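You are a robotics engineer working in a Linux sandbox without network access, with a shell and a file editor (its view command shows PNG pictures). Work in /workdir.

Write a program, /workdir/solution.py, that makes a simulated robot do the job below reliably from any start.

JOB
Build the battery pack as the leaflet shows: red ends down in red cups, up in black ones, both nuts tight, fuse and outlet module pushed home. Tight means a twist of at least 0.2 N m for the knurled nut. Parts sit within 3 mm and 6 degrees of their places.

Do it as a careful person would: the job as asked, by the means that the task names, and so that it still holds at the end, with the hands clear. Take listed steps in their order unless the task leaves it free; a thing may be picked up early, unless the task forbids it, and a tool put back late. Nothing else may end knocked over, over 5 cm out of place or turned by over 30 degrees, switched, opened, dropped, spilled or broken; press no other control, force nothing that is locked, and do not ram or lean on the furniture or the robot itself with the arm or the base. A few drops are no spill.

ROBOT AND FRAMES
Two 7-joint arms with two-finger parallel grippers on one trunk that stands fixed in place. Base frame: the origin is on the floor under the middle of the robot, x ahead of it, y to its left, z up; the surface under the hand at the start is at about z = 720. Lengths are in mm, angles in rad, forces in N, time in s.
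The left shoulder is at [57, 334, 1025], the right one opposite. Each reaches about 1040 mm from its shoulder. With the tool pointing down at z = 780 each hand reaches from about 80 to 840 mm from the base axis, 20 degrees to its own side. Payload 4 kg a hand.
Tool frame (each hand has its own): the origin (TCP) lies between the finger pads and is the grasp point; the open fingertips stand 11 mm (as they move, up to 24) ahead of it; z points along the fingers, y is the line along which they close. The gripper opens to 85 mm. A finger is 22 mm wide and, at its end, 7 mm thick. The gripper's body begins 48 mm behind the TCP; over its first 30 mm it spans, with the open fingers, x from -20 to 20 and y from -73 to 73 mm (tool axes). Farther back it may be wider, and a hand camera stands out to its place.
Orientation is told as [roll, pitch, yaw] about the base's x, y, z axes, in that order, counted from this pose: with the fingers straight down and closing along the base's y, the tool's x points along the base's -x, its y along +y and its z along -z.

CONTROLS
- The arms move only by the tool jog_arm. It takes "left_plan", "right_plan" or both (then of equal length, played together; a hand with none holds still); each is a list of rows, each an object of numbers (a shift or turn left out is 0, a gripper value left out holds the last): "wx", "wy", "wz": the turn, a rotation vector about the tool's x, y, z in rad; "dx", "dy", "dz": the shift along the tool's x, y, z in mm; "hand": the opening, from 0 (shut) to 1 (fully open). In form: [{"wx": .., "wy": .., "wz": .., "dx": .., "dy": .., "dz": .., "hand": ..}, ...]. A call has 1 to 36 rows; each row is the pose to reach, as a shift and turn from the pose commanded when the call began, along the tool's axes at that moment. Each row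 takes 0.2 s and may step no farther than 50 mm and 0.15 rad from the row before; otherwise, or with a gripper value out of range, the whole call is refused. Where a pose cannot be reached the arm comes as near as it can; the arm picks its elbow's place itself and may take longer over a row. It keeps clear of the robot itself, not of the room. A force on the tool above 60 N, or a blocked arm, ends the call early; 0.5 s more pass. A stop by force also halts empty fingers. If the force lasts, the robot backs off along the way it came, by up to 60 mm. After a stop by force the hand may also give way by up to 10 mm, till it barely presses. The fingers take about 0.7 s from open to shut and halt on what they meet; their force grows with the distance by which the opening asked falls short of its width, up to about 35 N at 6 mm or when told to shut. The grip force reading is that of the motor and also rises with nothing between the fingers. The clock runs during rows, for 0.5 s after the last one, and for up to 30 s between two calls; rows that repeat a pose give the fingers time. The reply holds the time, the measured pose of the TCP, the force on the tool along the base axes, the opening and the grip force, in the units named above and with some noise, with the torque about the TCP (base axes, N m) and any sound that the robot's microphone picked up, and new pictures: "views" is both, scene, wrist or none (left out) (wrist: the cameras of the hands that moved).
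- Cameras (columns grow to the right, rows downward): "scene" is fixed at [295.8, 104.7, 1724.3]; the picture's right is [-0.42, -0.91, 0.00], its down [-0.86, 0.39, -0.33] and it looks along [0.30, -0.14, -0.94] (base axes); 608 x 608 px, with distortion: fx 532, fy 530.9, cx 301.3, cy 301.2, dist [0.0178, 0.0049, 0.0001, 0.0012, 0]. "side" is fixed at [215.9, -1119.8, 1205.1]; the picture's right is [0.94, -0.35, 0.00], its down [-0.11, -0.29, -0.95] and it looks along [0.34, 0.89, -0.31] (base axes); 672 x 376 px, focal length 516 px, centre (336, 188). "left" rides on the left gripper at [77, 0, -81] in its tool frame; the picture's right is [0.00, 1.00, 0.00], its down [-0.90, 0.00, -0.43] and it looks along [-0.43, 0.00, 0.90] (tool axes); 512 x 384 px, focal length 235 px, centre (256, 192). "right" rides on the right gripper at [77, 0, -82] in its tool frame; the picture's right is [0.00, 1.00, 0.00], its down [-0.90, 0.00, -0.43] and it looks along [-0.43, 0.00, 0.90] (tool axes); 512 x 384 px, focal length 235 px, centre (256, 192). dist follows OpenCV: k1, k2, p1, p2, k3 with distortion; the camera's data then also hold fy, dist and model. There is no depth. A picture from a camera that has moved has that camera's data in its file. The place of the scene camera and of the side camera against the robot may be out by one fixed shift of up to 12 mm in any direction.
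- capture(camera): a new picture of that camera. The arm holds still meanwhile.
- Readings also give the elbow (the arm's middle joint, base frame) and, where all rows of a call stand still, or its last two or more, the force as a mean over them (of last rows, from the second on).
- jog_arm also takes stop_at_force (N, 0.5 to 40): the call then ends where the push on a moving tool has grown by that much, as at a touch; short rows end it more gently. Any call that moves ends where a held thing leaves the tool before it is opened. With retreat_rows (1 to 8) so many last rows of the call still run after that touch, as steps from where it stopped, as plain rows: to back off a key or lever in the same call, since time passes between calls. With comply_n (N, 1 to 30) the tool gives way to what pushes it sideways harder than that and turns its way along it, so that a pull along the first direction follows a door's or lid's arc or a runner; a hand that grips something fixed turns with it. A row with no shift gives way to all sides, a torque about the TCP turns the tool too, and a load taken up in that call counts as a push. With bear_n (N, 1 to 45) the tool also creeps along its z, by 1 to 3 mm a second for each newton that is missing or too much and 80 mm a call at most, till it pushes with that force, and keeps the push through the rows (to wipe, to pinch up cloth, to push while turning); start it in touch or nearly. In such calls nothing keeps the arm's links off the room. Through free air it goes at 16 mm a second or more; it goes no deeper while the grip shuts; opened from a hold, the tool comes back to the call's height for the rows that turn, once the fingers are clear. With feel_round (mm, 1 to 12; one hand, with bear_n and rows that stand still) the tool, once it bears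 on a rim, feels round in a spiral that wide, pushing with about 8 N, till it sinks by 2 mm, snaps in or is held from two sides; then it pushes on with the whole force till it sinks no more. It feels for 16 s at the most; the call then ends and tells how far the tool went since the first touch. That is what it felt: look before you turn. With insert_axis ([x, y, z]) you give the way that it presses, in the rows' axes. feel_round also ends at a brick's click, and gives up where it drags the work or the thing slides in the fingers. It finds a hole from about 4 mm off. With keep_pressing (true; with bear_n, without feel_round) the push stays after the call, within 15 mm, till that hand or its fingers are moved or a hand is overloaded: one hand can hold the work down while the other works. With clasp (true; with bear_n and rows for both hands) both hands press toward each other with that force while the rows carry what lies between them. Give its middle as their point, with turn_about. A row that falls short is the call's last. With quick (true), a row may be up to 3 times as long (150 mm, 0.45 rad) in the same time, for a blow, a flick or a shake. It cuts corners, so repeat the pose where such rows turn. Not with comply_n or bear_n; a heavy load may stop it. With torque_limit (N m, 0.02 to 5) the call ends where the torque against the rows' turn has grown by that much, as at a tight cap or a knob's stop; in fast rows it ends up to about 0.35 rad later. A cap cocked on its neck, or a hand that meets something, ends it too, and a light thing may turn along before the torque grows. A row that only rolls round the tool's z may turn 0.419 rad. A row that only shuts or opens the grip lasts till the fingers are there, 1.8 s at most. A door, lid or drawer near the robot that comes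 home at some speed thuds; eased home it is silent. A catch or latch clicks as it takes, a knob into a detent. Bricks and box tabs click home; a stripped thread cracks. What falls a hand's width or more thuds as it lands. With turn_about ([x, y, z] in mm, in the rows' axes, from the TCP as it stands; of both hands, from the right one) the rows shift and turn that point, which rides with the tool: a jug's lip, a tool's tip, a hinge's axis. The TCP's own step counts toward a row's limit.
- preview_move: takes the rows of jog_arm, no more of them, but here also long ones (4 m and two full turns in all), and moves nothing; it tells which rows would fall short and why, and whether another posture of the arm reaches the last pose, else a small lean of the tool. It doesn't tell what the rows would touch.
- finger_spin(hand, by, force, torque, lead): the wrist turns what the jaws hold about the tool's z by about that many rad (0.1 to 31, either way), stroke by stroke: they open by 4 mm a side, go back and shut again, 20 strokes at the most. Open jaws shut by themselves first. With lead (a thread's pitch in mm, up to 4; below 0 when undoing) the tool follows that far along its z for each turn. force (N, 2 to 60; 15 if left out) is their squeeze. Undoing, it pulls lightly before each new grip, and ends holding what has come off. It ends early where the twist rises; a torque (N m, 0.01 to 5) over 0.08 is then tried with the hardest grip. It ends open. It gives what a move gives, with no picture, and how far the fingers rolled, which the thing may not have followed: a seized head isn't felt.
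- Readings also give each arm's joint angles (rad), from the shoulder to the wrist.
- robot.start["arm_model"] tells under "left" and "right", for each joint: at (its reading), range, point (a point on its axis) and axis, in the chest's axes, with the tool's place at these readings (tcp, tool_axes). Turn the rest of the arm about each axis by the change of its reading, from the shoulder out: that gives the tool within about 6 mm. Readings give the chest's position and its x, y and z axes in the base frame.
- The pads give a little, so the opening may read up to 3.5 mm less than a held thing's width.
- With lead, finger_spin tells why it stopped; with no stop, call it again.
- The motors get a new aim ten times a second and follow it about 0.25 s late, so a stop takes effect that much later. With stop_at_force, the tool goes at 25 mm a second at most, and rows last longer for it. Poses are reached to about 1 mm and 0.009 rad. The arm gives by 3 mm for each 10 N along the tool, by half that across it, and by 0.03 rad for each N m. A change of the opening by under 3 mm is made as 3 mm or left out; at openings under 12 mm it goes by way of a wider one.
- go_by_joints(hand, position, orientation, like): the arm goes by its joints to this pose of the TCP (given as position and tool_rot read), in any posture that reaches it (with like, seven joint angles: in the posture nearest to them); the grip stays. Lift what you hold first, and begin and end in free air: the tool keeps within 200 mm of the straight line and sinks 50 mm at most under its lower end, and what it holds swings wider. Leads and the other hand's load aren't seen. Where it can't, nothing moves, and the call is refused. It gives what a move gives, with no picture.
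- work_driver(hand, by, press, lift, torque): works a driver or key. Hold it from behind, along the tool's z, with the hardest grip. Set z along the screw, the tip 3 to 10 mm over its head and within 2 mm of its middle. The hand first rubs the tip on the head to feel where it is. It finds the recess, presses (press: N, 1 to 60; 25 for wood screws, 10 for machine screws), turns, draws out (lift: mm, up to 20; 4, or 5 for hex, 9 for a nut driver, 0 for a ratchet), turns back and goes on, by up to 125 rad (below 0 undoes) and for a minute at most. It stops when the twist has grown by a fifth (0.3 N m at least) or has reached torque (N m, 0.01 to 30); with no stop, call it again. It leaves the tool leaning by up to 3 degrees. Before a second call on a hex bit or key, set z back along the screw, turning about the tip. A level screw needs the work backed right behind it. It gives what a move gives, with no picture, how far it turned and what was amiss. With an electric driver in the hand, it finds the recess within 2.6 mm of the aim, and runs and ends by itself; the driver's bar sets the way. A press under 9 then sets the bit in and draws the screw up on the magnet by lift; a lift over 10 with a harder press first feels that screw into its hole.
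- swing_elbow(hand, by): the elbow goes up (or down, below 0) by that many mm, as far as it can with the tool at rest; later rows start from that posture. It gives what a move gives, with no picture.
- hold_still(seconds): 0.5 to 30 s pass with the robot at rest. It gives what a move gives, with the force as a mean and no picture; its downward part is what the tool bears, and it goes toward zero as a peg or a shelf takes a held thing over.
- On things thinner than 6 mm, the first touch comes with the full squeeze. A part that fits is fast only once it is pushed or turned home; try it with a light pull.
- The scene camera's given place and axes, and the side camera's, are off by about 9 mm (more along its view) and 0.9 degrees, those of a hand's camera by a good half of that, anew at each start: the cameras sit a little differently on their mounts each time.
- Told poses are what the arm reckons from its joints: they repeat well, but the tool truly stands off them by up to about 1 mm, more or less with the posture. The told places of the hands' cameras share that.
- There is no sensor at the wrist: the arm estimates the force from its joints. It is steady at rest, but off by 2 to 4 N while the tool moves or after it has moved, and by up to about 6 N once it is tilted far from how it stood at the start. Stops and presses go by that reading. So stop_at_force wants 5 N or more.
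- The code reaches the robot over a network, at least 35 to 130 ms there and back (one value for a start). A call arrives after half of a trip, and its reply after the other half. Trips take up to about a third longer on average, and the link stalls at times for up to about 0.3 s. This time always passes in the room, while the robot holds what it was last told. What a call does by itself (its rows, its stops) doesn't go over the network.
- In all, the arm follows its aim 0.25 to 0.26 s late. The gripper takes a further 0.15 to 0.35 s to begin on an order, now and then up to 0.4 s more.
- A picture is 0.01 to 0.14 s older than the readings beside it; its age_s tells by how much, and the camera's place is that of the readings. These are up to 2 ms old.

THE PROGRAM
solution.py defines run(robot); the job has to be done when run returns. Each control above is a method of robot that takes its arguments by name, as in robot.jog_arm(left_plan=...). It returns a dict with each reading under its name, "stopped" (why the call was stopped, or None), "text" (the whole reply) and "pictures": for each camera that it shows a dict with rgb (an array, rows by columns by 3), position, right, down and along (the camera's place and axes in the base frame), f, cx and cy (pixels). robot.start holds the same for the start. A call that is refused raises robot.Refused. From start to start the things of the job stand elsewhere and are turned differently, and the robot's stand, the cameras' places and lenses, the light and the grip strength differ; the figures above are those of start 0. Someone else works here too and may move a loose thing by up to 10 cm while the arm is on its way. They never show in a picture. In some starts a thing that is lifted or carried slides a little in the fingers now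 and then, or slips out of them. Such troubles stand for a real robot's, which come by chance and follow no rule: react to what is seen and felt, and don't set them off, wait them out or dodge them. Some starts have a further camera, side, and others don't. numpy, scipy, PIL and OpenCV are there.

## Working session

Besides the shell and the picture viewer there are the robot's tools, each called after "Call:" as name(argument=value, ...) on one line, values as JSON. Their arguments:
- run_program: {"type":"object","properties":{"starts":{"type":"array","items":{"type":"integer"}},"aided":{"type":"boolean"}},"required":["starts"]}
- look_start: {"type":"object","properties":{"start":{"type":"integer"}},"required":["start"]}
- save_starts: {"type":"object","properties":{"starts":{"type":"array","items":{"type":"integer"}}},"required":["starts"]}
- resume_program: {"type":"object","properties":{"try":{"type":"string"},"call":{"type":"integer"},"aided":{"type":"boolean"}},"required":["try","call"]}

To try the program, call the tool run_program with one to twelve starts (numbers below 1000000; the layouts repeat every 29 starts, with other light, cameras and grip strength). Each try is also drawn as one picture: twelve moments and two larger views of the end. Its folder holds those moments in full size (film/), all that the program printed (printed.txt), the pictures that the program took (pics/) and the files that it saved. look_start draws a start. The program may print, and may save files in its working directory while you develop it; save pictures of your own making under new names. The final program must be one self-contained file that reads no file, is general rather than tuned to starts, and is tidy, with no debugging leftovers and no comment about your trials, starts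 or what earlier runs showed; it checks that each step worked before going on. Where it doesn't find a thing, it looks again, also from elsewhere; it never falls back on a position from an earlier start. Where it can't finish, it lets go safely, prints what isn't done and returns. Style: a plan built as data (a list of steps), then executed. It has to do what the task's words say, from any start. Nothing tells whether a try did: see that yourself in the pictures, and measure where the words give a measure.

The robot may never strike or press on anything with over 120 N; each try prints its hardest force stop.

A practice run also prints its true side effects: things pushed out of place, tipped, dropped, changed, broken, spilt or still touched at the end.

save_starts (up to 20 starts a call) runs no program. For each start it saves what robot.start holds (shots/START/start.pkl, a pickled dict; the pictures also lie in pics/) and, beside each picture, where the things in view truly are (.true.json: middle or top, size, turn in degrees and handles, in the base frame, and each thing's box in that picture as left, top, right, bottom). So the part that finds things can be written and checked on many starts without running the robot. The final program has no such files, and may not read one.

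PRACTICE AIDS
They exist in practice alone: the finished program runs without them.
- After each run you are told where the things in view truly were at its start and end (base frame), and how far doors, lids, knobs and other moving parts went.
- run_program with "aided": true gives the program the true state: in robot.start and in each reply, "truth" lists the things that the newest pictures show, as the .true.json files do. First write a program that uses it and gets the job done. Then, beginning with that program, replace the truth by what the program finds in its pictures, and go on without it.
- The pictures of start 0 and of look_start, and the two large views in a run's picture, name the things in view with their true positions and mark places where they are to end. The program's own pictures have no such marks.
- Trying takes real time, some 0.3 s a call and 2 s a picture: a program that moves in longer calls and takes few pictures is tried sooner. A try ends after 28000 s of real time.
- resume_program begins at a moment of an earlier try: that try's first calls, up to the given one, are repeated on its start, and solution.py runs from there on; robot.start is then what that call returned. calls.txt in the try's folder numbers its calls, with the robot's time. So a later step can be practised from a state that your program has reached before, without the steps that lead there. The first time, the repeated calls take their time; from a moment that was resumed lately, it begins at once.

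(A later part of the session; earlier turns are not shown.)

```bash
cd /workdir; cat src/00*.py src/10_geometry.py src/20_shapes.py
```

```text
import contextlib
import functools
import itertools
from collections import namedtuple

import cv2
import numpy as np
from scipy import ndimage
from scipy.spatial.transform import Rotation

# ---------------------------------------------------------------------------
# Geometry. Poses are 4 x 4 matrices; lengths are in mm.
# ---------------------------------------------------------------------------

X, Y, Z = np.eye(3)
norm = np.linalg.norm
inv = np.linalg.inv


def unit(v):
    return np.asarray(v, float) / (norm(v, axis=-1, keepdims=True) + 1e-12)


def pose(position=(0, 0, 0), axes=None):
    T = np.eye(4)
    T[:3, 3] = position
    if axes is not None:
        T[:3, :3] = axes
    return T


def shift(x=0.0, y=0.0, z=0.0):
    return pose((x, y, z))


def twist(v):
    """The pose with shift v[:3] and rotation vector v[3:]."""
    return pose(v[:3], cv2.Rodrigues(np.array(v[3:], float))[0])


def untwist(T):
    return np.r_[T[:3, 3], Rotation.from_matrix(T[:3, :3]).as_rotvec()]


def turn(axis, degrees):
    return twist(np.r_[0, 0, 0, unit(axis) * np.radians(degrees)])


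def about(point, T):
    """The motion T, taken about a point instead of the origin."""
    return pose(point) @ T @ pose(-np.asarray(point, float))


def apply(T, points):
    return np.asarray(points, float) @ T[:3, :3].T + T[:3, 3]


def angle(a, b):
    return float(np.degrees(np.arccos(np.clip(unit(a) @ unit(b), -1, 1))))


def gap(A, B):
    """Distance (mm) and angle (degrees) between two poses."""
    v = untwist(inv(A) @ B)
    return norm(v[:3]), np.degrees(norm(v[3:]))


def aligning(a, b):
    """The least turn that takes direction a to direction b."""
    axis = np.cross(a, b)
    return turn(axis if norm(axis) > 1e-6 else np.cross(a, [0.3, 0.5, 0.8]), angle(a, b))


def between(A, B, shares, extra=0):
    """Poses on the way from A to B: z swings the shortest way, and the roll about it takes `extra` more turns."""
    relative = inv(A) @ B
    swing = aligning(Z, relative[:3, 2])
    rolled = inv(swing) @ relative
    swing, roll = untwist(swing)[3:], np.degrees(np.arctan2(rolled[1, 0], rolled[0, 0])) + 360 * extra
    return np.array([A @ twist(share * np.r_[relative[:3, 3], swing]) @ turn(Z, share * roll) for share in shares])


def spaced(low, high, step):
    """Middles of equal pieces, about `step` long, of a span."""
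    n = max(1, int(round((high - low) / step)))
    return low + (np.arange(n) + 0.5) * (high - low) / n


def grid(*spans):
    """Every combination of one value from each span, as rows."""
    return np.stack(np.meshgrid(*spans, indexing="ij"), -1).reshape(-1, len(spans)).astype(float)


def ramp(value, low, high):
    """0 at `low`, 1 at `high`, and level beyond them."""
    return np.clip((value - low) / (high - low), 0, 1)


Solid = namedtuple("Solid", "round frame half colour")


def box(x, y, length, width, low, high, colour=None):
    return Solid(False, shift(x, y, (low + high) / 2), np.array([length, width, high - low]) / 2, colour)


def cylinder(x, y, radius, low, high, colour=None):
    return Solid(True, shift(x, y, (low + high) / 2), np.array([radius, radius, (high - low) / 2]), colour)


def moved(T, solids):
    return [s._replace(frame=T @ s.frame) for s in solids]


class Solids:
    """A set of boxes and cylinders that answers distance and line-of-sight questions."""

    def __init__(self, solids):
        self.items = list(solids)
        frames = np.array([s.frame for s in self.items]).reshape(-1, 4, 4)
        self.axes, self.centres = frames[:, :3, :3], frames[:, :3, 3]
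        self.half = np.array([s.half for s in self.items]).reshape(-1, 3)
        self.round = np.array([s.round for s in self.items], bool)
        self.extent = np.einsum("mij,mj->mi", np.abs(self.axes), self.half)

    def bounds(self):
        return (self.centres - self.extent).min(0), (self.centres + self.extent).max(0)

    def near(self, low, high):
        return np.flatnonzero(((self.centres + self.extent > low) & (self.centres - self.extent < high)).all(1))

    def local(self, points, which):
        return (points[None] - self.centres[which, None]) @ self.axes[which]

    def distance(self, points, cap=15.0):
        """Signed distance from each point to the nearest solid, `cap` at most."""
        least = np.full(len(points), float(cap))
        if not len(points):
            return least
        for i in self.near(points.min(0) - cap, points.max(0) + cap):
            close = np.flatnonzero((np.abs(points - self.centres[i]) < self.extent[i] + cap).all(1))
            q = np.abs((points[close] - self.centres[i]) @ self.axes[i])
            if self.round[i]:
                q = np.c_[np.hypot(q[:, 0], q[:, 1]) - self.half[i, 0], q[:, 2] - self.half[i, 2]]
            else:
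                q = q - self.half[i]
            least[close] = np.minimum(least[close], norm(np.maximum(q, 0), axis=1) + np.minimum(q.max(1), 0))
        return least

    def hides(self, points, eye, grow=0.0):
        """Which points have a solid (grown by `grow`) between themselves and the eye."""
        if not len(points):
            return np.zeros(0, bool)
        which = self.near(np.minimum(points.min(0), eye) - 5, np.maximum(points.max(0), eye) + 5)
        start = self.local(points, which)
        ray = self.local(eye[None], which) - start
        ray[np.abs(ray) < 1e-9] = 1e-9
        half = np.maximum(self.half[which, None] + grow, 1e-3)
        a, b = (-half - start) / ray, (half - start) / ray
        enter, leave = np.minimum(a, b).max(2), np.maximum(a, b).min(2)
        square = (ray[..., :2] ** 2).sum(2)
        middle = -(ray[..., :2] * start[..., :2]).sum(2) / square
        spread = middle ** 2 - ((start[..., :2] ** 2).sum(2) - half[..., 0] ** 2) / square
        spread = np.sign(spread) * np.sqrt(np.abs(spread))
        is_round = self.round[which, None]
        enter = np.where(is_round, np.maximum(enter, middle - spread), enter)
        leave = np.where(is_round, np.minimum(leave, middle + spread), leave)
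        return (np.maximum(enter, 0) < np.minimum(leave, 1)).any(0)


def circle(radius, z=0.0, step=2.0):
    """Rows of point, tangent and inward direction round a level circle."""
    a = spaced(0, 2 * np.pi, min(step / radius, 0.6))
    c, s, o = np.cos(a), np.sin(a), np.zeros_like(a)
    return np.c_[radius * c, radius * s, z + o, -s, c, o, -c, -s, o]


def line(a, b, inward, step=2.0):
    """Rows of point, tangent and inward direction along a line."""
    a, b = np.array(a, float), np.array(b, float)
    length = norm(b - a)
    trim = min(1.0, length / 4)
    t = spaced(trim, length - trim, max(step, length / 40))[:, None]
    return np.c_[a + t * unit(b - a), 0 * t + unit(b - a), 0 * t + unit(inward)]


def carried(T, rows):
    """Rows of a point and some directions, moved by T."""
    out = (rows.reshape(-1, 3) @ T[:3, :3].T).reshape(rows.shape)
    out[:, :3] += T[:3, 3]
    return out


def solid_edges(solid):
    """The edges of a solid, one array of rows for each."""
    h = solid.half
    if solid.round:
        edges = [circle(h[0], z) for z in (-h[2], h[2])]
        for rows in edges:
            rows[:, 6:] = unit(-rows[:, :3] / h ** 2)
    else:
        corners = [np.array(c) for c in itertools.product((-1, 1), repeat=3)]
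        edges = [line(a * h, b * h, -a - b) for a, b in itertools.combinations(corners, 2) if (a != b).sum() == 1]
    return [carried(solid.frame, rows) for rows in edges]


def solid_flanks(solid, eye):
    """The two straight outlines that a cylinder shows to an eye."""
    x, y, _ = (eye - solid.frame[:3, 3]) @ solid.frame[:3, :3]
    radius, _, half = solid.half
    if np.hypot(x, y) < 1.05 * radius:
        return []
    turns = np.arctan2(y, x) + np.array([-1, 1]) * np.arccos(radius / np.hypot(x, y))
    feet = radius * np.c_[np.cos(turns), np.sin(turns), [0, 0]]
    return [carried(solid.frame, line(foot - half * Z, foot + half * Z, -foot)) for foot in feet]


def solid_skin(solid, step):
    """Rows of point and outward normal, spread over the surface of a solid."""
    h, rows = solid.half, []
    if solid.round:
        ring = circle(h[0], 0, step)[:, :3]
        rows += [np.c_[ring + z * Z, ring / h[0]] for z in spaced(-h[2], h[2], step)]
        disc = np.vstack([circle(r, 0, step)[:, :3] for r in spaced(0, h[0], step)])
        rows += [np.c_[disc + side * h[2] * Z, 0 * disc + side * Z] for side in (-1, 1)]
    else:
        for k, side in itertools.product(range(3), (-1, 1)):
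            points = grid(*([side * h[k]] if i == k else spaced(-h[i], h[i], step) for i in range(3)))
            rows.append(np.c_[points, 0 * points + side * np.eye(3)[k]])
    return carried(solid.frame, np.vstack(rows))


def solid_hull(solid, step):
    """Points on the surface of a solid, its edges and corners among them."""
    spans = [np.linspace(-h, h, int(np.ceil(2 * h / step)) + 1) for h in solid.half]
    if solid.round:
        ring = circle(solid.half[0], 0, step)[:, :3]
        points = np.vstack([ring + z * Z for z in spans[2]] + [ring / 2 + z * Z for z in spans[2][[0, -1]]])
    else:
        points = grid(*spans)
        points = points[(np.abs(points) > solid.half - 1e-6).any(1)]
    return apply(solid.frame, points)


# ---------------------------------------------------------------------------
# Shapes. Each has its origin under its middle, and lies as it does in the
# finished pack, whose long axis is y.
# ---------------------------------------------------------------------------

COLOURS = (None, "mat", "wood", "blue", "red", "green", "yellow", "orange", "white", "grey", "metal", "knurl", "black")
TABLE_HEIGHT = 720.0
MAT_THICKNESS = 12.0


def bore(x, y, z, radius, colour):
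    """The rim of a round hole, or of a spot, in a level face of the given colour."""
    return carried(shift(x, y), circle(radius, z) * np.repeat([1, 1, -1], 3)), colour


def slot(x, y, z, length, width, colour):
    """The rim of an oblong hole in a level face of the given colour."""
    corners = [np.array([i * length / 2, j * width / 2, 0]) for i, j in ((1, 1), (-1, 1), (-1, -1), (1, -1))]
    rows = [line(corners[i - 1], corners[i], corners[i - 1] + corners[i]) for i in range(4)]
    return carried(shift(x, y, z), np.vstack(rows)), colour


UPRIGHT, UPSIDE_DOWN, ON_SIDE, ON_END = np.eye(4), turn(Y, 180), turn(Y, 90), turn(X, 90)
ROUND = 0


class Shape:
    """Solids and face marks, with the samples by which the cameras know them.

    `rests` are the ways it can lie; `fold` is how often it repeats in a turn about its z (ROUND: always);
    `reversible`: it may be turned end over end; `handle` tells by which solid it is held, if not by all.
    """

    def __init__(self, name, solids, marks=(), rests=(UPRIGHT,), fold=2, step=3.0, reversible=False, handle=None):
        self.name, self.solids, self.rests, self.fold = name, solids, rests, fold
        self.body, self.handle = Solids(solids), Solids(solids if handle is None else [solids[handle]])
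        self.low, self.high = self.body.bounds()
        self.middle, self.radius = (self.low + self.high) / 2, norm(self.high - self.low) / 2
        self.twins = np.array([about(self.middle, way) @ turn(Z, yaw) for way in (UPRIGHT, UPSIDE_DOWN)[:1 + reversible]
                               for yaw in np.arange(0, 360, 15 if fold == ROUND else 360 / fold)])
        self.edges = [(rows, s.colour) for s in solids for rows in solid_edges(s)] + list(marks)
        skins = [solid_skin(s, step) for s in solids]
        skin = np.vstack(skins)
        colour = np.concatenate([np.full(len(rows), COLOURS.index(s.colour)) for rows, s in zip(skins, solids)])
        bare = self.body.distance(skin[:, :3] + 0.3 * skin[:, 3:]) > 0.1
        self.skin, self.skin_colour = skin[bare & (colour > 0)], colour[bare & (colour > 0)]
        self.hull = np.vstack([solid_hull(s, step) for s in solids])
        self.core = self.skin[:, :3] - 2.5 * self.skin[:, 3:]

    def outline(self, eye):
        """Edge samples as seen from an eye: their rows, their colours and the edge that each lies on."""
        edges = self.edges + [(rows, s.colour) for s in self.solids if s.round for rows in solid_flanks(s, eye)]
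        counts = [len(rows) for rows, _ in edges]
        colours = np.repeat([COLOURS.index(colour) for _, colour in edges], counts)
        return np.vstack([rows for rows, _ in edges]), colours, np.repeat(np.arange(len(edges)), counts)

    def resting(self, rest, x, y, yaw, floor):
        """Its pose when it lies in that way on a level floor, with its middle over x, y."""
        turned = turn(Z, yaw) @ rest @ pose(-self.middle)
        return shift(x, y, floor - apply(turned, self.hull)[:, 2].min()) @ turned

    def yaws(self, rest, step):
        """The turns about the vertical that differ when it lies in that way."""
        if abs(rest[2, 2]) < 0.5:
            return spaced(0, 360, step)
        return np.zeros(1) if self.fold == ROUND else spaced(0, 360 / self.fold, step)


RINGS = [(x, y) for x in (40, 115) for y in (180, 235, 290, 345)]
MAT = Shape(
    "mat",
    [box(0, 0, 340, 800, 0, 12, "mat"), cylinder(-110, -170, 8, 12, 31, "white")]
    + [cylinder(x, y, 14.4, 12, 24.5, "white") for x, y in RINGS]
    + [cylinder(-75, y, 2.8, 12, 26) for y in (285, 345)],
    [bore(x, y, 24.5, 9.8, "white") for x, y in RINGS],
    fold=1, step=8,
)
LEAFLET_FOOT = Shape("leaflet", [box(0, 0, 8, 420, 0, 1, "white")], step=6)
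CUPS = [(x, y, colour) for y, colour in ((40.5, "black"), (13.5, "red"), (-13.5, "black"), (-40.5, "red"))
        for x in (18, -18)]
RODS = (78, -78)
ROD_TOP = 104.5
BASE = Shape(
    "base",
    [box(0, 0, 80, 190, 0, 9.7, "grey")]
    + [cylinder(x, y, 12.5, 9.7, 22.5, colour) for x, y, colour in CUPS]
    + [cylinder(0, y, 3, 9.7, ROD_TOP) for y in RODS],
    [bore(x, y, 22.2, 9.5, colour) for x, y, colour in CUPS],
    fold=1, step=5,
)
CELL = Shape(
    "cell",
    [cylinder(0, 0, 8.9, 0.3, 52.4, "green"), cylinder(0, 0, 9, 52.4, 64.2, "red"),
     cylinder(0, 0, 4, 64.2, 65), cylinder(0, 0, 7.6, 0, 0.3)],
    rests=(UPRIGHT, UPSIDE_DOWN, ON_SIDE), fold=ROUND,
)
SLEEVE = Shape(
    "sleeve", [cylinder(0, 0, 8, 0, 55, "metal")], [bore(0, 0, z, 4, "metal") for z in (0, 55)],
    rests=(UPRIGHT, ON_SIDE), fold=ROUND, reversible=True,
)
PINS = ((4.5, 40.5), (-4.5, 40.5), (0, 13.5), (0, -13.5), (4.5, -40.5), (-4.5, -40.5))
HOLDER = Shape(
    "holder",
    [box(0, 0, 59, 180, 0, 10, "yellow")] + [cylinder(0, y, 9, 10, 20, "yellow") for y in RODS]
    + [cylinder(x, y, 1.5, 10, 24) for x, y in PINS],
    [bore(x, y, 10, 9.8, "yellow") for x, y, _ in CUPS] + [bore(0, y, 20, 3.4, "yellow") for y in RODS],
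    step=5, handle=0,
)
RED_LINK, BLACK_LINK = (
    Shape(colour + " link", [box(0, 0, 56, 24, 0, 10, colour)], [bore(x, 0, 10, 2.2, colour) for x in (-4.5, 4.5)])
    for colour in ("red", "black")
)
BLUE_LINK = Shape(
    "blue link", [box(0, 0, 56, 51, 0, 10, "blue")], [bore(0, y, 10, 2.2, "blue") for y in (-13.5, 13.5)], step=4
)
FUSE_SOCKET, OUTLET_SOCKET = (0, 27, 24), (0, -18, 17.5)
BOARD = Shape(
    "board",
    [box(0, 0, 57, 180, 0, 5.3, "green"), box(0, 27, 24, 26, 5.3, 24, "black"), box(0, -18, 36, 44, 5.3, 17.5, "black")],
    [bore(0, y, 5.3, 3.4, "green") for y in RODS],
    fold=1, step=5, handle=2,
)
NUT = Shape(
    "nut", [cylinder(0, 0, 7, 0, 3), cylinder(0, 0, 13, 3, 15, "knurl")],
    [bore(0, 0, z, 3, "metal") for z in (0, 15)],
    rests=(UPRIGHT, UPSIDE_DOWN, ON_SIDE), fold=ROUND, step=2, handle=1,
)
FUSE = Shape(
    "fuse", [box(0, 0, 15.2, 21.2, 0, 14, "orange"), cylinder(0, 0, 2.5, -16.5, 0, "metal")],
    rests=(ON_SIDE, ON_END, UPSIDE_DOWN), step=2, handle=0,
)
OUTLET = Shape(
    "outlet",
    [box(0, 0, 29.5, 35.7, 0, 19.5, "white")] + [cylinder(x, y, 1.2, -9.7, 0) for x in (-8, 8) for y in (-10, 10)],
    [slot(x, 0, 19.5, 5, 12, "white") for x in (-4.5, 4.5)],
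    rests=(UPRIGHT, UPSIDE_DOWN, ON_SIDE, ON_END), handle=0,
)


def fingertip(opening):
    """How far the fingertips stand ahead of the TCP."""
    return np.sqrt(57.5 ** 2 - (opening / 2 - 5.7) ** 2) - 33.1


def pads(opening):
    tip = fingertip(opening)
    return [box(0, side * (opening / 2 + 3.75), 22, 7.5, tip - 37.5, tip, "black") for side in (-1, 1)]


def pad_outlines(opening):
    """The pads as the hand's own camera sees them: their bevels leave only these edges sharp."""
    shape, tip = Shape("pads", pads(opening), step=10), fingertip(opening)
    shape.body, shape.edges = Solids([]), []
    for side in (-1, 1):
        for a, b, inward, step, colour in (
            ((-10.25, 0, -32), (-10.25, 0, -3), (1, 1, 0), 1, "black"),
            ((-8, 0, -0.25), (7, 0, -0.25), (0, 1, -1), 1, "black"),
            ((11, 0.5, -2.8), (11, 6.5, -2.8), (-1, 0, -1), 0.4, "black"),
            ((11, 1.8, -34), (11, 1.8, -5), -Y, 2, None),
            ((11, 7, -34), (11, 7, -4), -Y, 2, None),
        ):
            rows = carried(shift(0, opening / 2, tip), line(a, b, inward, step))
            shape.edges.append((rows * np.tile([1, side, 1], 3), colour))
    return shape


def gripper(opening):
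    """The solids of a hand, in its tool frame."""
    tip, half = fingertip(opening), opening / 2
    backs = [(18, 5, 13, 5, 22), (20, 5, 19, 22, 36), (28, 1, 32, 36, 58)]
    fingers = [box(0, side * (half + (inner + outer) / 2), wide, outer - inner, tip - last, tip - first)
               for wide, inner, outer, first, last in backs for side in (-1, 1)]
    return pads(opening) + fingers + [
        *(box(0, side * (half + 15), 40, 30, tip - 70, tip - 46) for side in (-1, 1)),
        box(0, 0, 40, 124 + opening / 4, -95, min(tip - 58, -55)),
        cylinder(0, 0, 40, -200, -72),
        cylinder(0, 0, 48, -355, -200),
        box(-42, 0, 26, 42, -132, -82),
        box(83, 0, 40, 34, -118, -80),
        box(62, 0, 50, 90, -178, -112),
    ]cat: 'src/00*.py': No such file or directory
```

```bash
cd /workdir; cat src/30_vision.py src/35_search.py
```

```text
# ---------------------------------------------------------------------------
# Vision. Shapes are laid over the pictures of the hand cameras and moved
# until their edges and colours agree with them.
# ---------------------------------------------------------------------------

MAT_COLOUR = np.array([0.43, 0.58, 0.69], np.float32)


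def sample(image, pixels, method=cv2.INTER_LINEAR):
    """Image values at an array of (column, row) pairs; 0 outside the image."""
    flat = np.asarray(pixels, np.float32).reshape(-1, 2)
    padded = np.full((-(-max(len(flat), 1) // 1024) * 1024, 2), -9, np.float32)
    padded[:len(flat)] = flat
    values = cv2.remap(image, padded.reshape(-1, 1024, 2), None, method)
    return values.reshape((-1,) + image.shape[2:])[:len(flat)].reshape(pixels.shape[:-1] + image.shape[2:])


def colour_gain(rgb, usual):
    """The factors that give the mat its standard colour in a picture; the usual ones where it shows too little of it."""
    image = rgb[::3, ::3].astype(np.float32) / 255
    hue, saturation, value = cv2.split(cv2.cvtColor(image, cv2.COLOR_RGB2HSV))
    mat = (hue > 188) & (hue < 222) & (saturation > 0.2) & (value > 0.25)
    if mat.mean() < 0.06:
        return usual
    red, green, blue = np.median(image[mat], axis=0)
    return MAT_COLOUR / np.array([red, green, blue if blue < 0.98 else max(blue, 1.19 * green)], np.float32)


def colour_maps(image):
    """For each of COLOURS, how well each pixel agrees with it."""
    hue, saturation, value = cv2.split(cv2.cvtColor(cv2.GaussianBlur(image, (0, 0), 0.5), cv2.COLOR_RGB2HSV))

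    def tint(middle, width, soft, pale, rich):
        off = np.abs((hue - middle + 180) % 360 - 180)
        return ramp(off, width + soft, width) * ramp(saturation, pale, rich) * ramp(value, 0.06, 0.12)

    plain = ramp(saturation, 0.30, 0.20)
    ripple = cv2.GaussianBlur(np.abs(value - cv2.GaussianBlur(value, (0, 0), 1.5)), (0, 0), 2)
    grey, tan = plain * ramp(value, 0.1, 0.2), tint(42, 14, 8, 0.1, 0.2) * ramp(saturation, 0.56, 0.42)
    maps = {
        None: np.full_like(hue, 0.6),
        "mat": tint(205, 9, 7, 0.17, 0.27),
        "wood": tint(32, 10, 8, 0.2, 0.3) * ramp(saturation, 0.66, 0.58),
        "blue": tint(230, 15, 4, 0.15, 0.25),
        "red": tint(358, 11, 6, 0.15, 0.3),
        "green": tint(128, 30, 20, 0.15, 0.3),
        "yellow": np.maximum(tint(50, 8, 6, 0.3, 0.42), tint(58, 7, 5, 0.14, 0.24)),
        "orange": tint(21, 7, 5, 0.48, 0.6),
        "white": plain * ramp(value, 0.3, 0.45),
        "grey": grey,
        "metal": np.maximum(grey, 0.4 * tan),
        "knurl": np.maximum(np.maximum(grey, 0.6 * tan), ramp(ripple, 0.025, 0.05)),
        "black": ramp(saturation * value, 0.12, 0.07) * ramp(value, 0.62, 0.48),
    }
    return np.vstack([maps[colour] for colour in COLOURS]).astype(np.float32)


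class Thing:
    """Something with a pose that pictures can correct: a part, a camera on its mount, the error of a view."""

    def __init__(self, shape=None, place=None):
        self.shape, self.pose = shape, np.eye(4) if place is None else place
        self.askew, self.gripped, self.seat = False, None, None

    @property
    def middle(self):
        return apply(self.pose, self.shape.middle)

    @property
    def solids(self):
        return moved(self.pose, self.shape.solids)


class Mount(Thing):
    """A hand camera: its pose in the tool frame, and the factors that balance its colours."""

    def __init__(self, place):
        super().__init__(None, place)
        self.gain = np.ones(3, np.float32)


class View:
    """One picture of a hand camera, with the pose of the tool and the opening at that moment."""

    def __init__(self, picture, mount, tool, opening):
        self.mount, self.tool, self.opening, self.error = mount, tool, opening, Thing()
        self.focal, self.centre = picture["f"], np.array([picture["cx"], picture["cy"]]) - 0.5
        mount.gain = colour_gain(picture["rgb"], mount.gain)
        image = picture["rgb"].astype(np.float32) / 255 * mount.gain
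        self.size = np.array(image.shape[1::-1])
        self.colours = colour_maps(image)
        smooth = cv2.GaussianBlur(image, (0, 0), 0.6)
        across, down = (cv2.Scharr(smooth, cv2.CV_32F, *order, scale=1 / 32) for order in ((1, 0), (0, 1)))
        self.tensor = np.dstack([np.einsum("ijk,ijk->ij", a, b)
                                 for a, b in ((across, across), (across, down), (down, down))])
        self.faint = max(0.025, 3 * float(np.sqrt(np.median(self.tensor[::4, ::4, 0]))))
        self.cover_hand()

    @property
    def hand(self):
        """Where the tool truly was."""
        return self.tool @ self.error.pose

    @property
    def frame(self):
        return self.hand @ self.mount.pose

    def pixels(self, local):
        return local[..., :2] / np.maximum(local[..., 2:], 5) * self.focal + self.centre

    def project(self, points):
        return self.pixels(apply(inv(self.frame), points))

    def cover_hand(self, load=()):
        """Marks the pixels that the hand's own fingers, the solids of its load and the picture's border leave free."""
        self.free = 1 - self.stencil(moved(self.hand, gripper(self.opening)[:11] + list(load)), 2)
        self.free[:4] = self.free[-4:] = self.free[:, :4] = self.free[:, -4:] = 0

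    def stencil(self, solids, grow):
        """The pixels that some solids cover, grown by so many."""
        covered = np.zeros(self.size[::-1], np.uint8)
        for solid in solids:
            local = apply(inv(self.frame), solid_hull(solid, 40))
            if (local[:, 2] > 10).any():
                pixels = self.pixels(local[local[:, 2] > 10]).round().astype(np.int32)
                cv2.fillConvexPoly(covered, cv2.convexHull(pixels), 1)
        return cv2.dilate(covered, np.ones((2 * grow + 1,) * 2, np.uint8))

    def unclaimed(self, solids):
        """The free pixels that none of the solids covers."""
        return self.free & (1 - self.stencil(solids, 1))

    def shows(self, pixels):
        return sample(self.free, pixels, cv2.INTER_NEAREST) > 0

    def colour(self, pixels, colours):
        """How well the pixels agree with the colours; these are indices that broadcast against them."""
        lookup = np.clip(pixels, 0, self.size - 1)
        lookup[..., 1] += colours * self.size[1]
        return sample(self.colours, lookup)

    def contrast(self, pixels, normals, method=cv2.INTER_LINEAR):
        """The strength of the edges that cross the given normals at the pixels."""
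        xx, xy, yy = np.moveaxis(sample(self.tensor, pixels, method), -1, 0)
        a, b = normals[:, :1], normals[:, 1:]
        return np.maximum(a * a * xx + 2 * a * b * xy + b * b * yy, 0) / np.sqrt(np.maximum(xx + yy, 1e-6))


class Trace:
    """What one view should show of one thing: its visible edge samples and surface samples."""

    def __init__(self, view, thing, others=None, carried_along=False, most=450):
        self.view, self.thing, self.carried_along = view, thing, carried_along
        shape, place = thing.shape, self.place()
        eye = apply(inv(place), view.frame[:3, 3])

        def visible(points):
            world = apply(place, points)
            seen = view.shows(view.project(world)) if shape.name != "pads" else np.ones(len(points), bool)
            seen[seen] = ~shape.body.hides(points[seen], eye, -0.12)
            if others is not None:
                seen[seen] = ~others.hides(world[seen], view.frame[:3, 3], -0.12)
            return np.flatnonzero(seen)

        rows, colours, edges = shape.outline(eye)
        keep = visible(rows[:, :3])
        keep = keep[np.linspace(0, len(keep) - 1, min(len(keep), most)).astype(int)]
        self.rows, self.row_colour, self.edge = rows[keep], colours[keep], edges[keep]
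        facing = (unit(eye - shape.skin[:, :3]) * shape.skin[:, 3:]).sum(1)
        front = np.flatnonzero(facing > 0.2)
        keep = front[visible(shape.skin[front, :3])]
        self.share = facing[keep].sum() / max(facing[front].sum(), 1e-6)
        keep = keep[np.linspace(0, len(keep) - 1, min(len(keep), most // 3)).astype(int)]
        self.skin, self.skin_colour = shape.skin[keep, :3], shape.skin_colour[keep]
        self.facing = facing[keep] / (np.bincount(self.skin_colour)[self.skin_colour] + 15)
        self.scale = view.focal / norm(eye - shape.middle)
        self.weight = self.share * min(self.scale, 1.5) ** 2

    def place(self):
        """The thing's pose in the base frame. One that the hand carries along has its pose in the tool frame."""
        return self.view.hand @ self.thing.pose if self.carried_along else self.thing.pose

    def laid(self):
        """The edge samples in the camera's frame, their pixels, and their normals there, which point inward."""
        rows = carried(inv(self.view.frame) @ self.place(), self.rows)
        pixels = self.view.pixels(rows[:, :3])
        along, inward = (self.view.pixels(rows[:, :3] + 0.1 * rows[:, i:i + 3]) - pixels for i in (3, 6))
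        normals = unit(along[:, ::-1] * [1, -1])
        return rows[:, :3], pixels, normals * np.where((normals * inward).sum(1) < 0, -1, 1)[:, None]

    def support(self, pixels, normals, contrast):
        """How much the picture speaks for the edges at the pixels (samples by trials)."""
        inside = self.view.colour(pixels + 1.4 * normals[:, None], self.row_colour[:, None])
        return contrast / (contrast + 2 * self.view.faint) * (0.25 + 0.75 * inside)

    def rate(self, motions):
        """A score for each of some motions of the thing, given as 4 x 4 matrices in the base frame."""
        into = inv(self.view.frame) @ motions @ self.place()

        def pixels(points):
            return self.view.pixels(np.einsum("mij,nj->nmi", into[:, :3, :3], points, optimize=True) + into[:, :3, 3])

        normals, edge = self.laid()[2], pixels(self.rows[:, :3])
        edges = self.support(edge, normals, self.view.contrast(edge, normals)).sum(0) / max(len(self.rows), 1)
        colours = self.facing @ self.view.colour(pixels(self.skin), self.skin_colour[:, None])
        return edges + 0.5 * colours / max(self.facing.sum(), 1e-6)

    def match(self, reach):
        """For each sample: its point, the gradient of its distance from the picture's edge, that distance, a weight."""
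        local, pixels, normals = self.laid()
        steps = np.arange(-reach - 1, reach + 1.1, 0.5)
        across = pixels[:, None] + steps[:, None] * normals[:, None]
        contrast = self.view.contrast(across, normals, cv2.INTER_CUBIC)
        inner = contrast[:, 2:-2]
        peaks = (inner >= contrast[:, 1:-3]) & (inner > contrast[:, 3:-1])
        support = peaks * self.support(across[:, 2:-2], normals, inner)
        best = (support * np.exp(-0.7 * (steps[2:-2] / reach) ** 2)).argmax(1)
        each = np.arange(len(best))
        before, top, after = (contrast[each, best + i] for i in (0, 2, 4))
        found = steps[best + 2] + np.clip(0.5 * (before - after) / np.minimum(before - 2 * top + after, -1e-6), -1, 1)
        depth = local[:, 2:]
        gradient = np.c_[normals, -(normals * local[:, :2] / depth).sum(1)] * self.view.focal / depth
        points, directions = np.hsplit(carried(self.view.frame, np.c_[local, gradient]), 2)
        return points, directions, -found, support[each, best] ** 2

    def agreement(self):
        """The shares of the edges and of the colours that the picture bears out."""
        _, _, distance, weight = self.match(1.5)
        edges = (ramp(weight, 0.01, 0.12) * np.exp(-0.5 * (distance / 0.9) ** 2)).sum() / max(len(weight), 1)
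        colours = self.view.colour(self.view.project(apply(self.place(), self.skin)), self.skin_colour)
        return np.array([edges, self.facing @ colours / max(self.facing.sum(), 1e-6)])


class Freedom:
    """Lets a fit move some things as one: `spread` is how far they may be off (mm, degrees) in the axes of `frame`.

    `off` is the motion by which they have been moved already.
    """

    def __init__(self, things, frame, spread, off=np.eye(4)):
        self.things, self.frame = things, frame
        self.spread = np.array(spread, float) * np.repeat([1, np.pi / 180], 3) + 1e-9
        self.state = untwist(off) / self.spread

    def step(self, by):
        self.state = self.state + by
        for thing in self.things:
            thing.pose = self.frame @ twist(by * self.spread) @ inv(self.frame) @ thing.pose

    def lever(self, trace):
        """The frame (in the base frame) in which it moves the trace's samples against the picture, and the sense."""
        view = trace.view
        if trace.thing in self.things:
            return (view.hand @ self.frame if trace.carried_along else self.frame), 1
        if view.mount in self.things or (view.error in self.things and not trace.carried_along):
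            return view.tool @ self.frame, -1
        return None


def adjust(traces, freedoms, reaches):
    """Moves what is free until the traces' edges lie on those of the pictures, seeking ever nearer by."""
    size = 6 * len(freedoms)
    for reach in reaches:
        terms = []
        for trace in traces:
            points, directions, distance, weight = trace.match(reach)
            columns, slopes = [], []
            for i, freedom in enumerate(freedoms):
                lever = freedom.lever(trace)
                if lever is not None:
                    point, direction = np.hsplit(carried(inv(lever[0]), np.c_[points, directions]), 2)
                    slopes.append(lever[1] * np.c_[direction, np.cross(point, direction)] * freedom.spread)
                    columns += range(6 * i, 6 * i + 6)
            if columns:
                terms.append((columns, np.hstack(slopes), distance, weight))
        state, step = np.concatenate([freedom.state for freedom in freedoms]), np.zeros(size)
        for tolerance in (reach / 2, reach / 3, reach / 4):
            matrix, vector = np.eye(size), state.copy()
            for columns, slope, distance, weight in terms:
                trust = 2 * weight / (1 + ((distance + slope @ step[columns]) / tolerance) ** 2)
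                matrix[np.ix_(columns, columns)] += slope.T @ (slope * trust[:, None])
                vector[columns] += slope.T @ (trust * distance)
            step = -np.linalg.solve(matrix, vector)
        for freedom, by in zip(freedoms, step.reshape(-1, 6)):
            freedom.step(by)


def motions(frame, *spans):
    """Motions for every combination of shifts (mm) and turns (degrees) in the axes of a frame."""
    rows = grid(*spans)
    local = np.tile(np.eye(4), (len(rows), 1, 1))
    local[:, :3, :3], local[:, :3, 3] = Rotation.from_rotvec(rows[:, 3:], degrees=True).as_matrix(), rows[:, :3]
    return frame @ local @ inv(frame)


def either_way(far, step):
    return np.arange(-int(far / step), int(far / step) + 1) * float(step)


def agreement(traces):
    """Edge and colour agreement over some traces, the nearer and fuller ones counting more."""
    weights = np.array([trace.weight for trace in traces])
    return weights @ np.array([trace.agreement() for trace in traces]).reshape(-1, 2) / max(weights.sum(), 1e-6)


def traces_of(thing, views, others=None, count=5):
    """The thing's traces in the views that show it best."""
    middle = thing.middle
    views = sorted((v for v in views if (middle - v.frame[:3, 3]) @ v.frame[:3, 2] > 20),
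                   key=lambda v: norm(middle - v.frame[:3, 3]) * (1 if v.shows(v.project(middle[None]))[0] else 3))
    traces = []
    for view in views:
        trace = Trace(view, thing, others)
        if len(trace.rows) >= 12 and trace.share > 0.1:
            traces.append(trace)
        if len(traces) == count:
            break
    return traces


def climb(thing, traces, trials):
    """Applies that one of some motions which the traces rate highest."""
    thing.pose = trials[sum(trace.weight * trace.rate(trials) for trace in traces).argmax()] @ thing.pose


def merit(scores):
    """One figure for edge and colour agreement."""
    return float(scores[0] * (0.4 + 0.6 * scores[1]))


class Volume:
    """A block of space in voxels: how well each agrees with each colour, over all views that show it.

    Pixels that the `known` solids account for are left out. `floor` gives the height of the floor under points.
    """

    def __init__(self, views, low, high, step, known=(), floor=None):
        spans = [np.arange(a, b + 1e-6, step) for a, b in zip(low, high)]
        self.low, self.step, self.size = np.array(low, float), step, np.array([len(span) for span in spans])
        self.points = grid(*spans).astype(np.float32)
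        masks = [view.unclaimed(known) for view in views]
        filled = np.arange(len(self.points))
        if floor:
            mat, wood = self.mean(views, masks, self.points, [COLOURS.index("mat"), COLOURS.index("wood")])
            filled = np.flatnonzero(mat + wood * (floor(self.points) == TABLE_HEIGHT) < 0.85)
        self.values = np.zeros((len(COLOURS), len(self.points) + 1), np.float32)
        self.values[1:, filled] = self.mean(views, masks, self.points[filled], range(1, len(COLOURS)))

    @staticmethod
    def mean(views, masks, points, colours):
        total, weights = np.zeros((len(colours), len(points)), np.float32), np.full(len(points), 0.3, np.float32)
        for view, mask in zip(views, masks):
            into = inv(view.frame).astype(np.float32)
            local = points @ into[:3, :3].T + into[:3, 3]
            pixels = local[:, :2] * (view.focal / np.maximum(local[:, 2:], 5)) + view.centre.astype(np.float32)
            seen = np.flatnonzero(sample(mask, pixels, cv2.INTER_NEAREST))
            weight = np.minimum(300 ** 2 / np.einsum("ij,ij->i", local[seen], local[seen]), 1.5)
            weights[seen] += weight
            for row, colour in zip(total, colours):
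                row[seen] += weight * sample(view.colours[colour * view.size[1]:][:view.size[1]], pixels[seen])
        return total / weights

    def lookup(self, seeds, offsets, colours):
        """Mean agreement with the colours at some offsets from each of the seed voxels."""
        steps = (offsets / self.step).round().astype(int)
        cells = np.array(np.unravel_index(seeds, self.size))[:, :, None] + steps.T[:, None]
        cells[2] = np.clip(cells[2], 0, self.size[2] - 1)
        inside = ((cells >= 0) & (cells < self.size[:, None, None])).all(0)
        flat = np.where(inside, (cells[0] * self.size[1] + cells[1]) * self.size[2] + cells[2], -1)
        return self.values[colours, flat].mean(1)

    def guesses(self, shape, places, floor=None):
        """Likely poses of a shape, in groups for up to so many places. `floor` gives the height under points."""
        main = np.bincount(shape.skin_colour).argmax()
        stride = 2 if shape.radius > 60 else 1
        coloured = np.flatnonzero(ndimage.maximum_filter(self.values[main, :-1].reshape(self.size), 3) > 0.3)
        coloured = coloured[(np.array(np.unravel_index(coloured, self.size))[:2] % stride == 0).all(0)]
        found = []
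        for rest in shape.rests:
            lying = shape.resting(rest, 0, 0, 0, 0)
            skin = carried(lying, shape.skin)
            core = np.random.default_rng(0).permutation(np.flatnonzero(skin[:, 5] > -0.5))[:int(30 + shape.radius)]
            anchor, colours = skin[core, :3].mean(0), shape.skin_colour[core]
            inner = skin[core, :3] - 1.5 * skin[core, 3:] - anchor
            outer = halo(apply(lying, shape.hull), 1.5 + 1.5 * self.step, anchor[2]) - anchor
            cells, points = coloured, self.points[coloured]
            if floor:
                points[:, 2] = floor(points) + anchor[2]
                level = np.abs(self.points[cells, 2] - points[:, 2]) <= self.step / 2
                cells, points = cells[level], points[level]
            for yaw in shape.yaws(rest, np.clip(np.degrees(stride * self.step / shape.radius), 1.5, 15)):
                spin = turn(Z, yaw)
                best = np.argsort(-self.lookup(cells, apply(spin, inner[:14]), colours[:14]))[:50 * places]
                scores = (self.lookup(cells[best], apply(spin, inner), colours)
                          - 0.7 * self.lookup(cells[best], apply(spin, outer), main))
                start = spin @ pose(-anchor) @ lying
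                found += [(score, point, start) for score, point in zip(scores, points[best]) if score > 0.1]
        return distinct(shape, found, places)


def halo(points, margin, height):
    """Points round the outline that some points have from above, `margin` outside it."""
    rays = circle(1, 0, 2 * np.pi / 24)[:, :3]
    outline = np.vstack([points[(points @ ray).argmax()] + margin * ray for ray in rays])
    outline = np.vstack([outline, outline[:1]])
    run = np.r_[0, np.cumsum(norm(np.diff(outline[:, :2], axis=0), axis=1))]
    at = spaced(0, run[-1], run[-1] / 32)
    return np.c_[np.interp(at, run, outline[:, 0]), np.interp(at, run, outline[:, 1]), 0 * at + height]


def mismatch(shape, A, B):
    """The angle between two orientations of a shape, leaving out the turns that its symmetry hides."""
    if shape.fold == ROUND:
        return angle(A[:3, 2], B[:3, 2])
    relative = A[:3, :3].T @ B[:3, :3]
    trace = max(np.trace(relative), relative[2, 2] - relative[0, 0] - relative[1, 1] if shape.fold == 2 else -1)
    return float(np.degrees(np.arccos(np.clip((trace - 1) / 2, -1, 1))))


def distinct(shape, found, places, ways=6):
    """Sorts scored guesses into places, and keeps the best few orientations of each."""
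    groups, apart = [], max(14.0, 0.6 * np.sort(shape.high - shape.low)[1])
    for score, point, start in sorted(found, key=lambda guess: -guess[0])[:4000]:
        group = next((g for g in groups if abs(g[1][0] - point[0]) < apart and abs(g[1][1] - point[1]) < apart), None)
        if group is None and len(groups) < places:
            groups.append((score, point, [pose(point) @ start]))
        elif group and len(group[2]) < ways and score > 0.6 * group[0]:
            if all(mismatch(shape, start, other) > 35 for other in group[2]):
                group[2].append(pose(point) @ start)
    return [poses for _, _, poses in groups]
```

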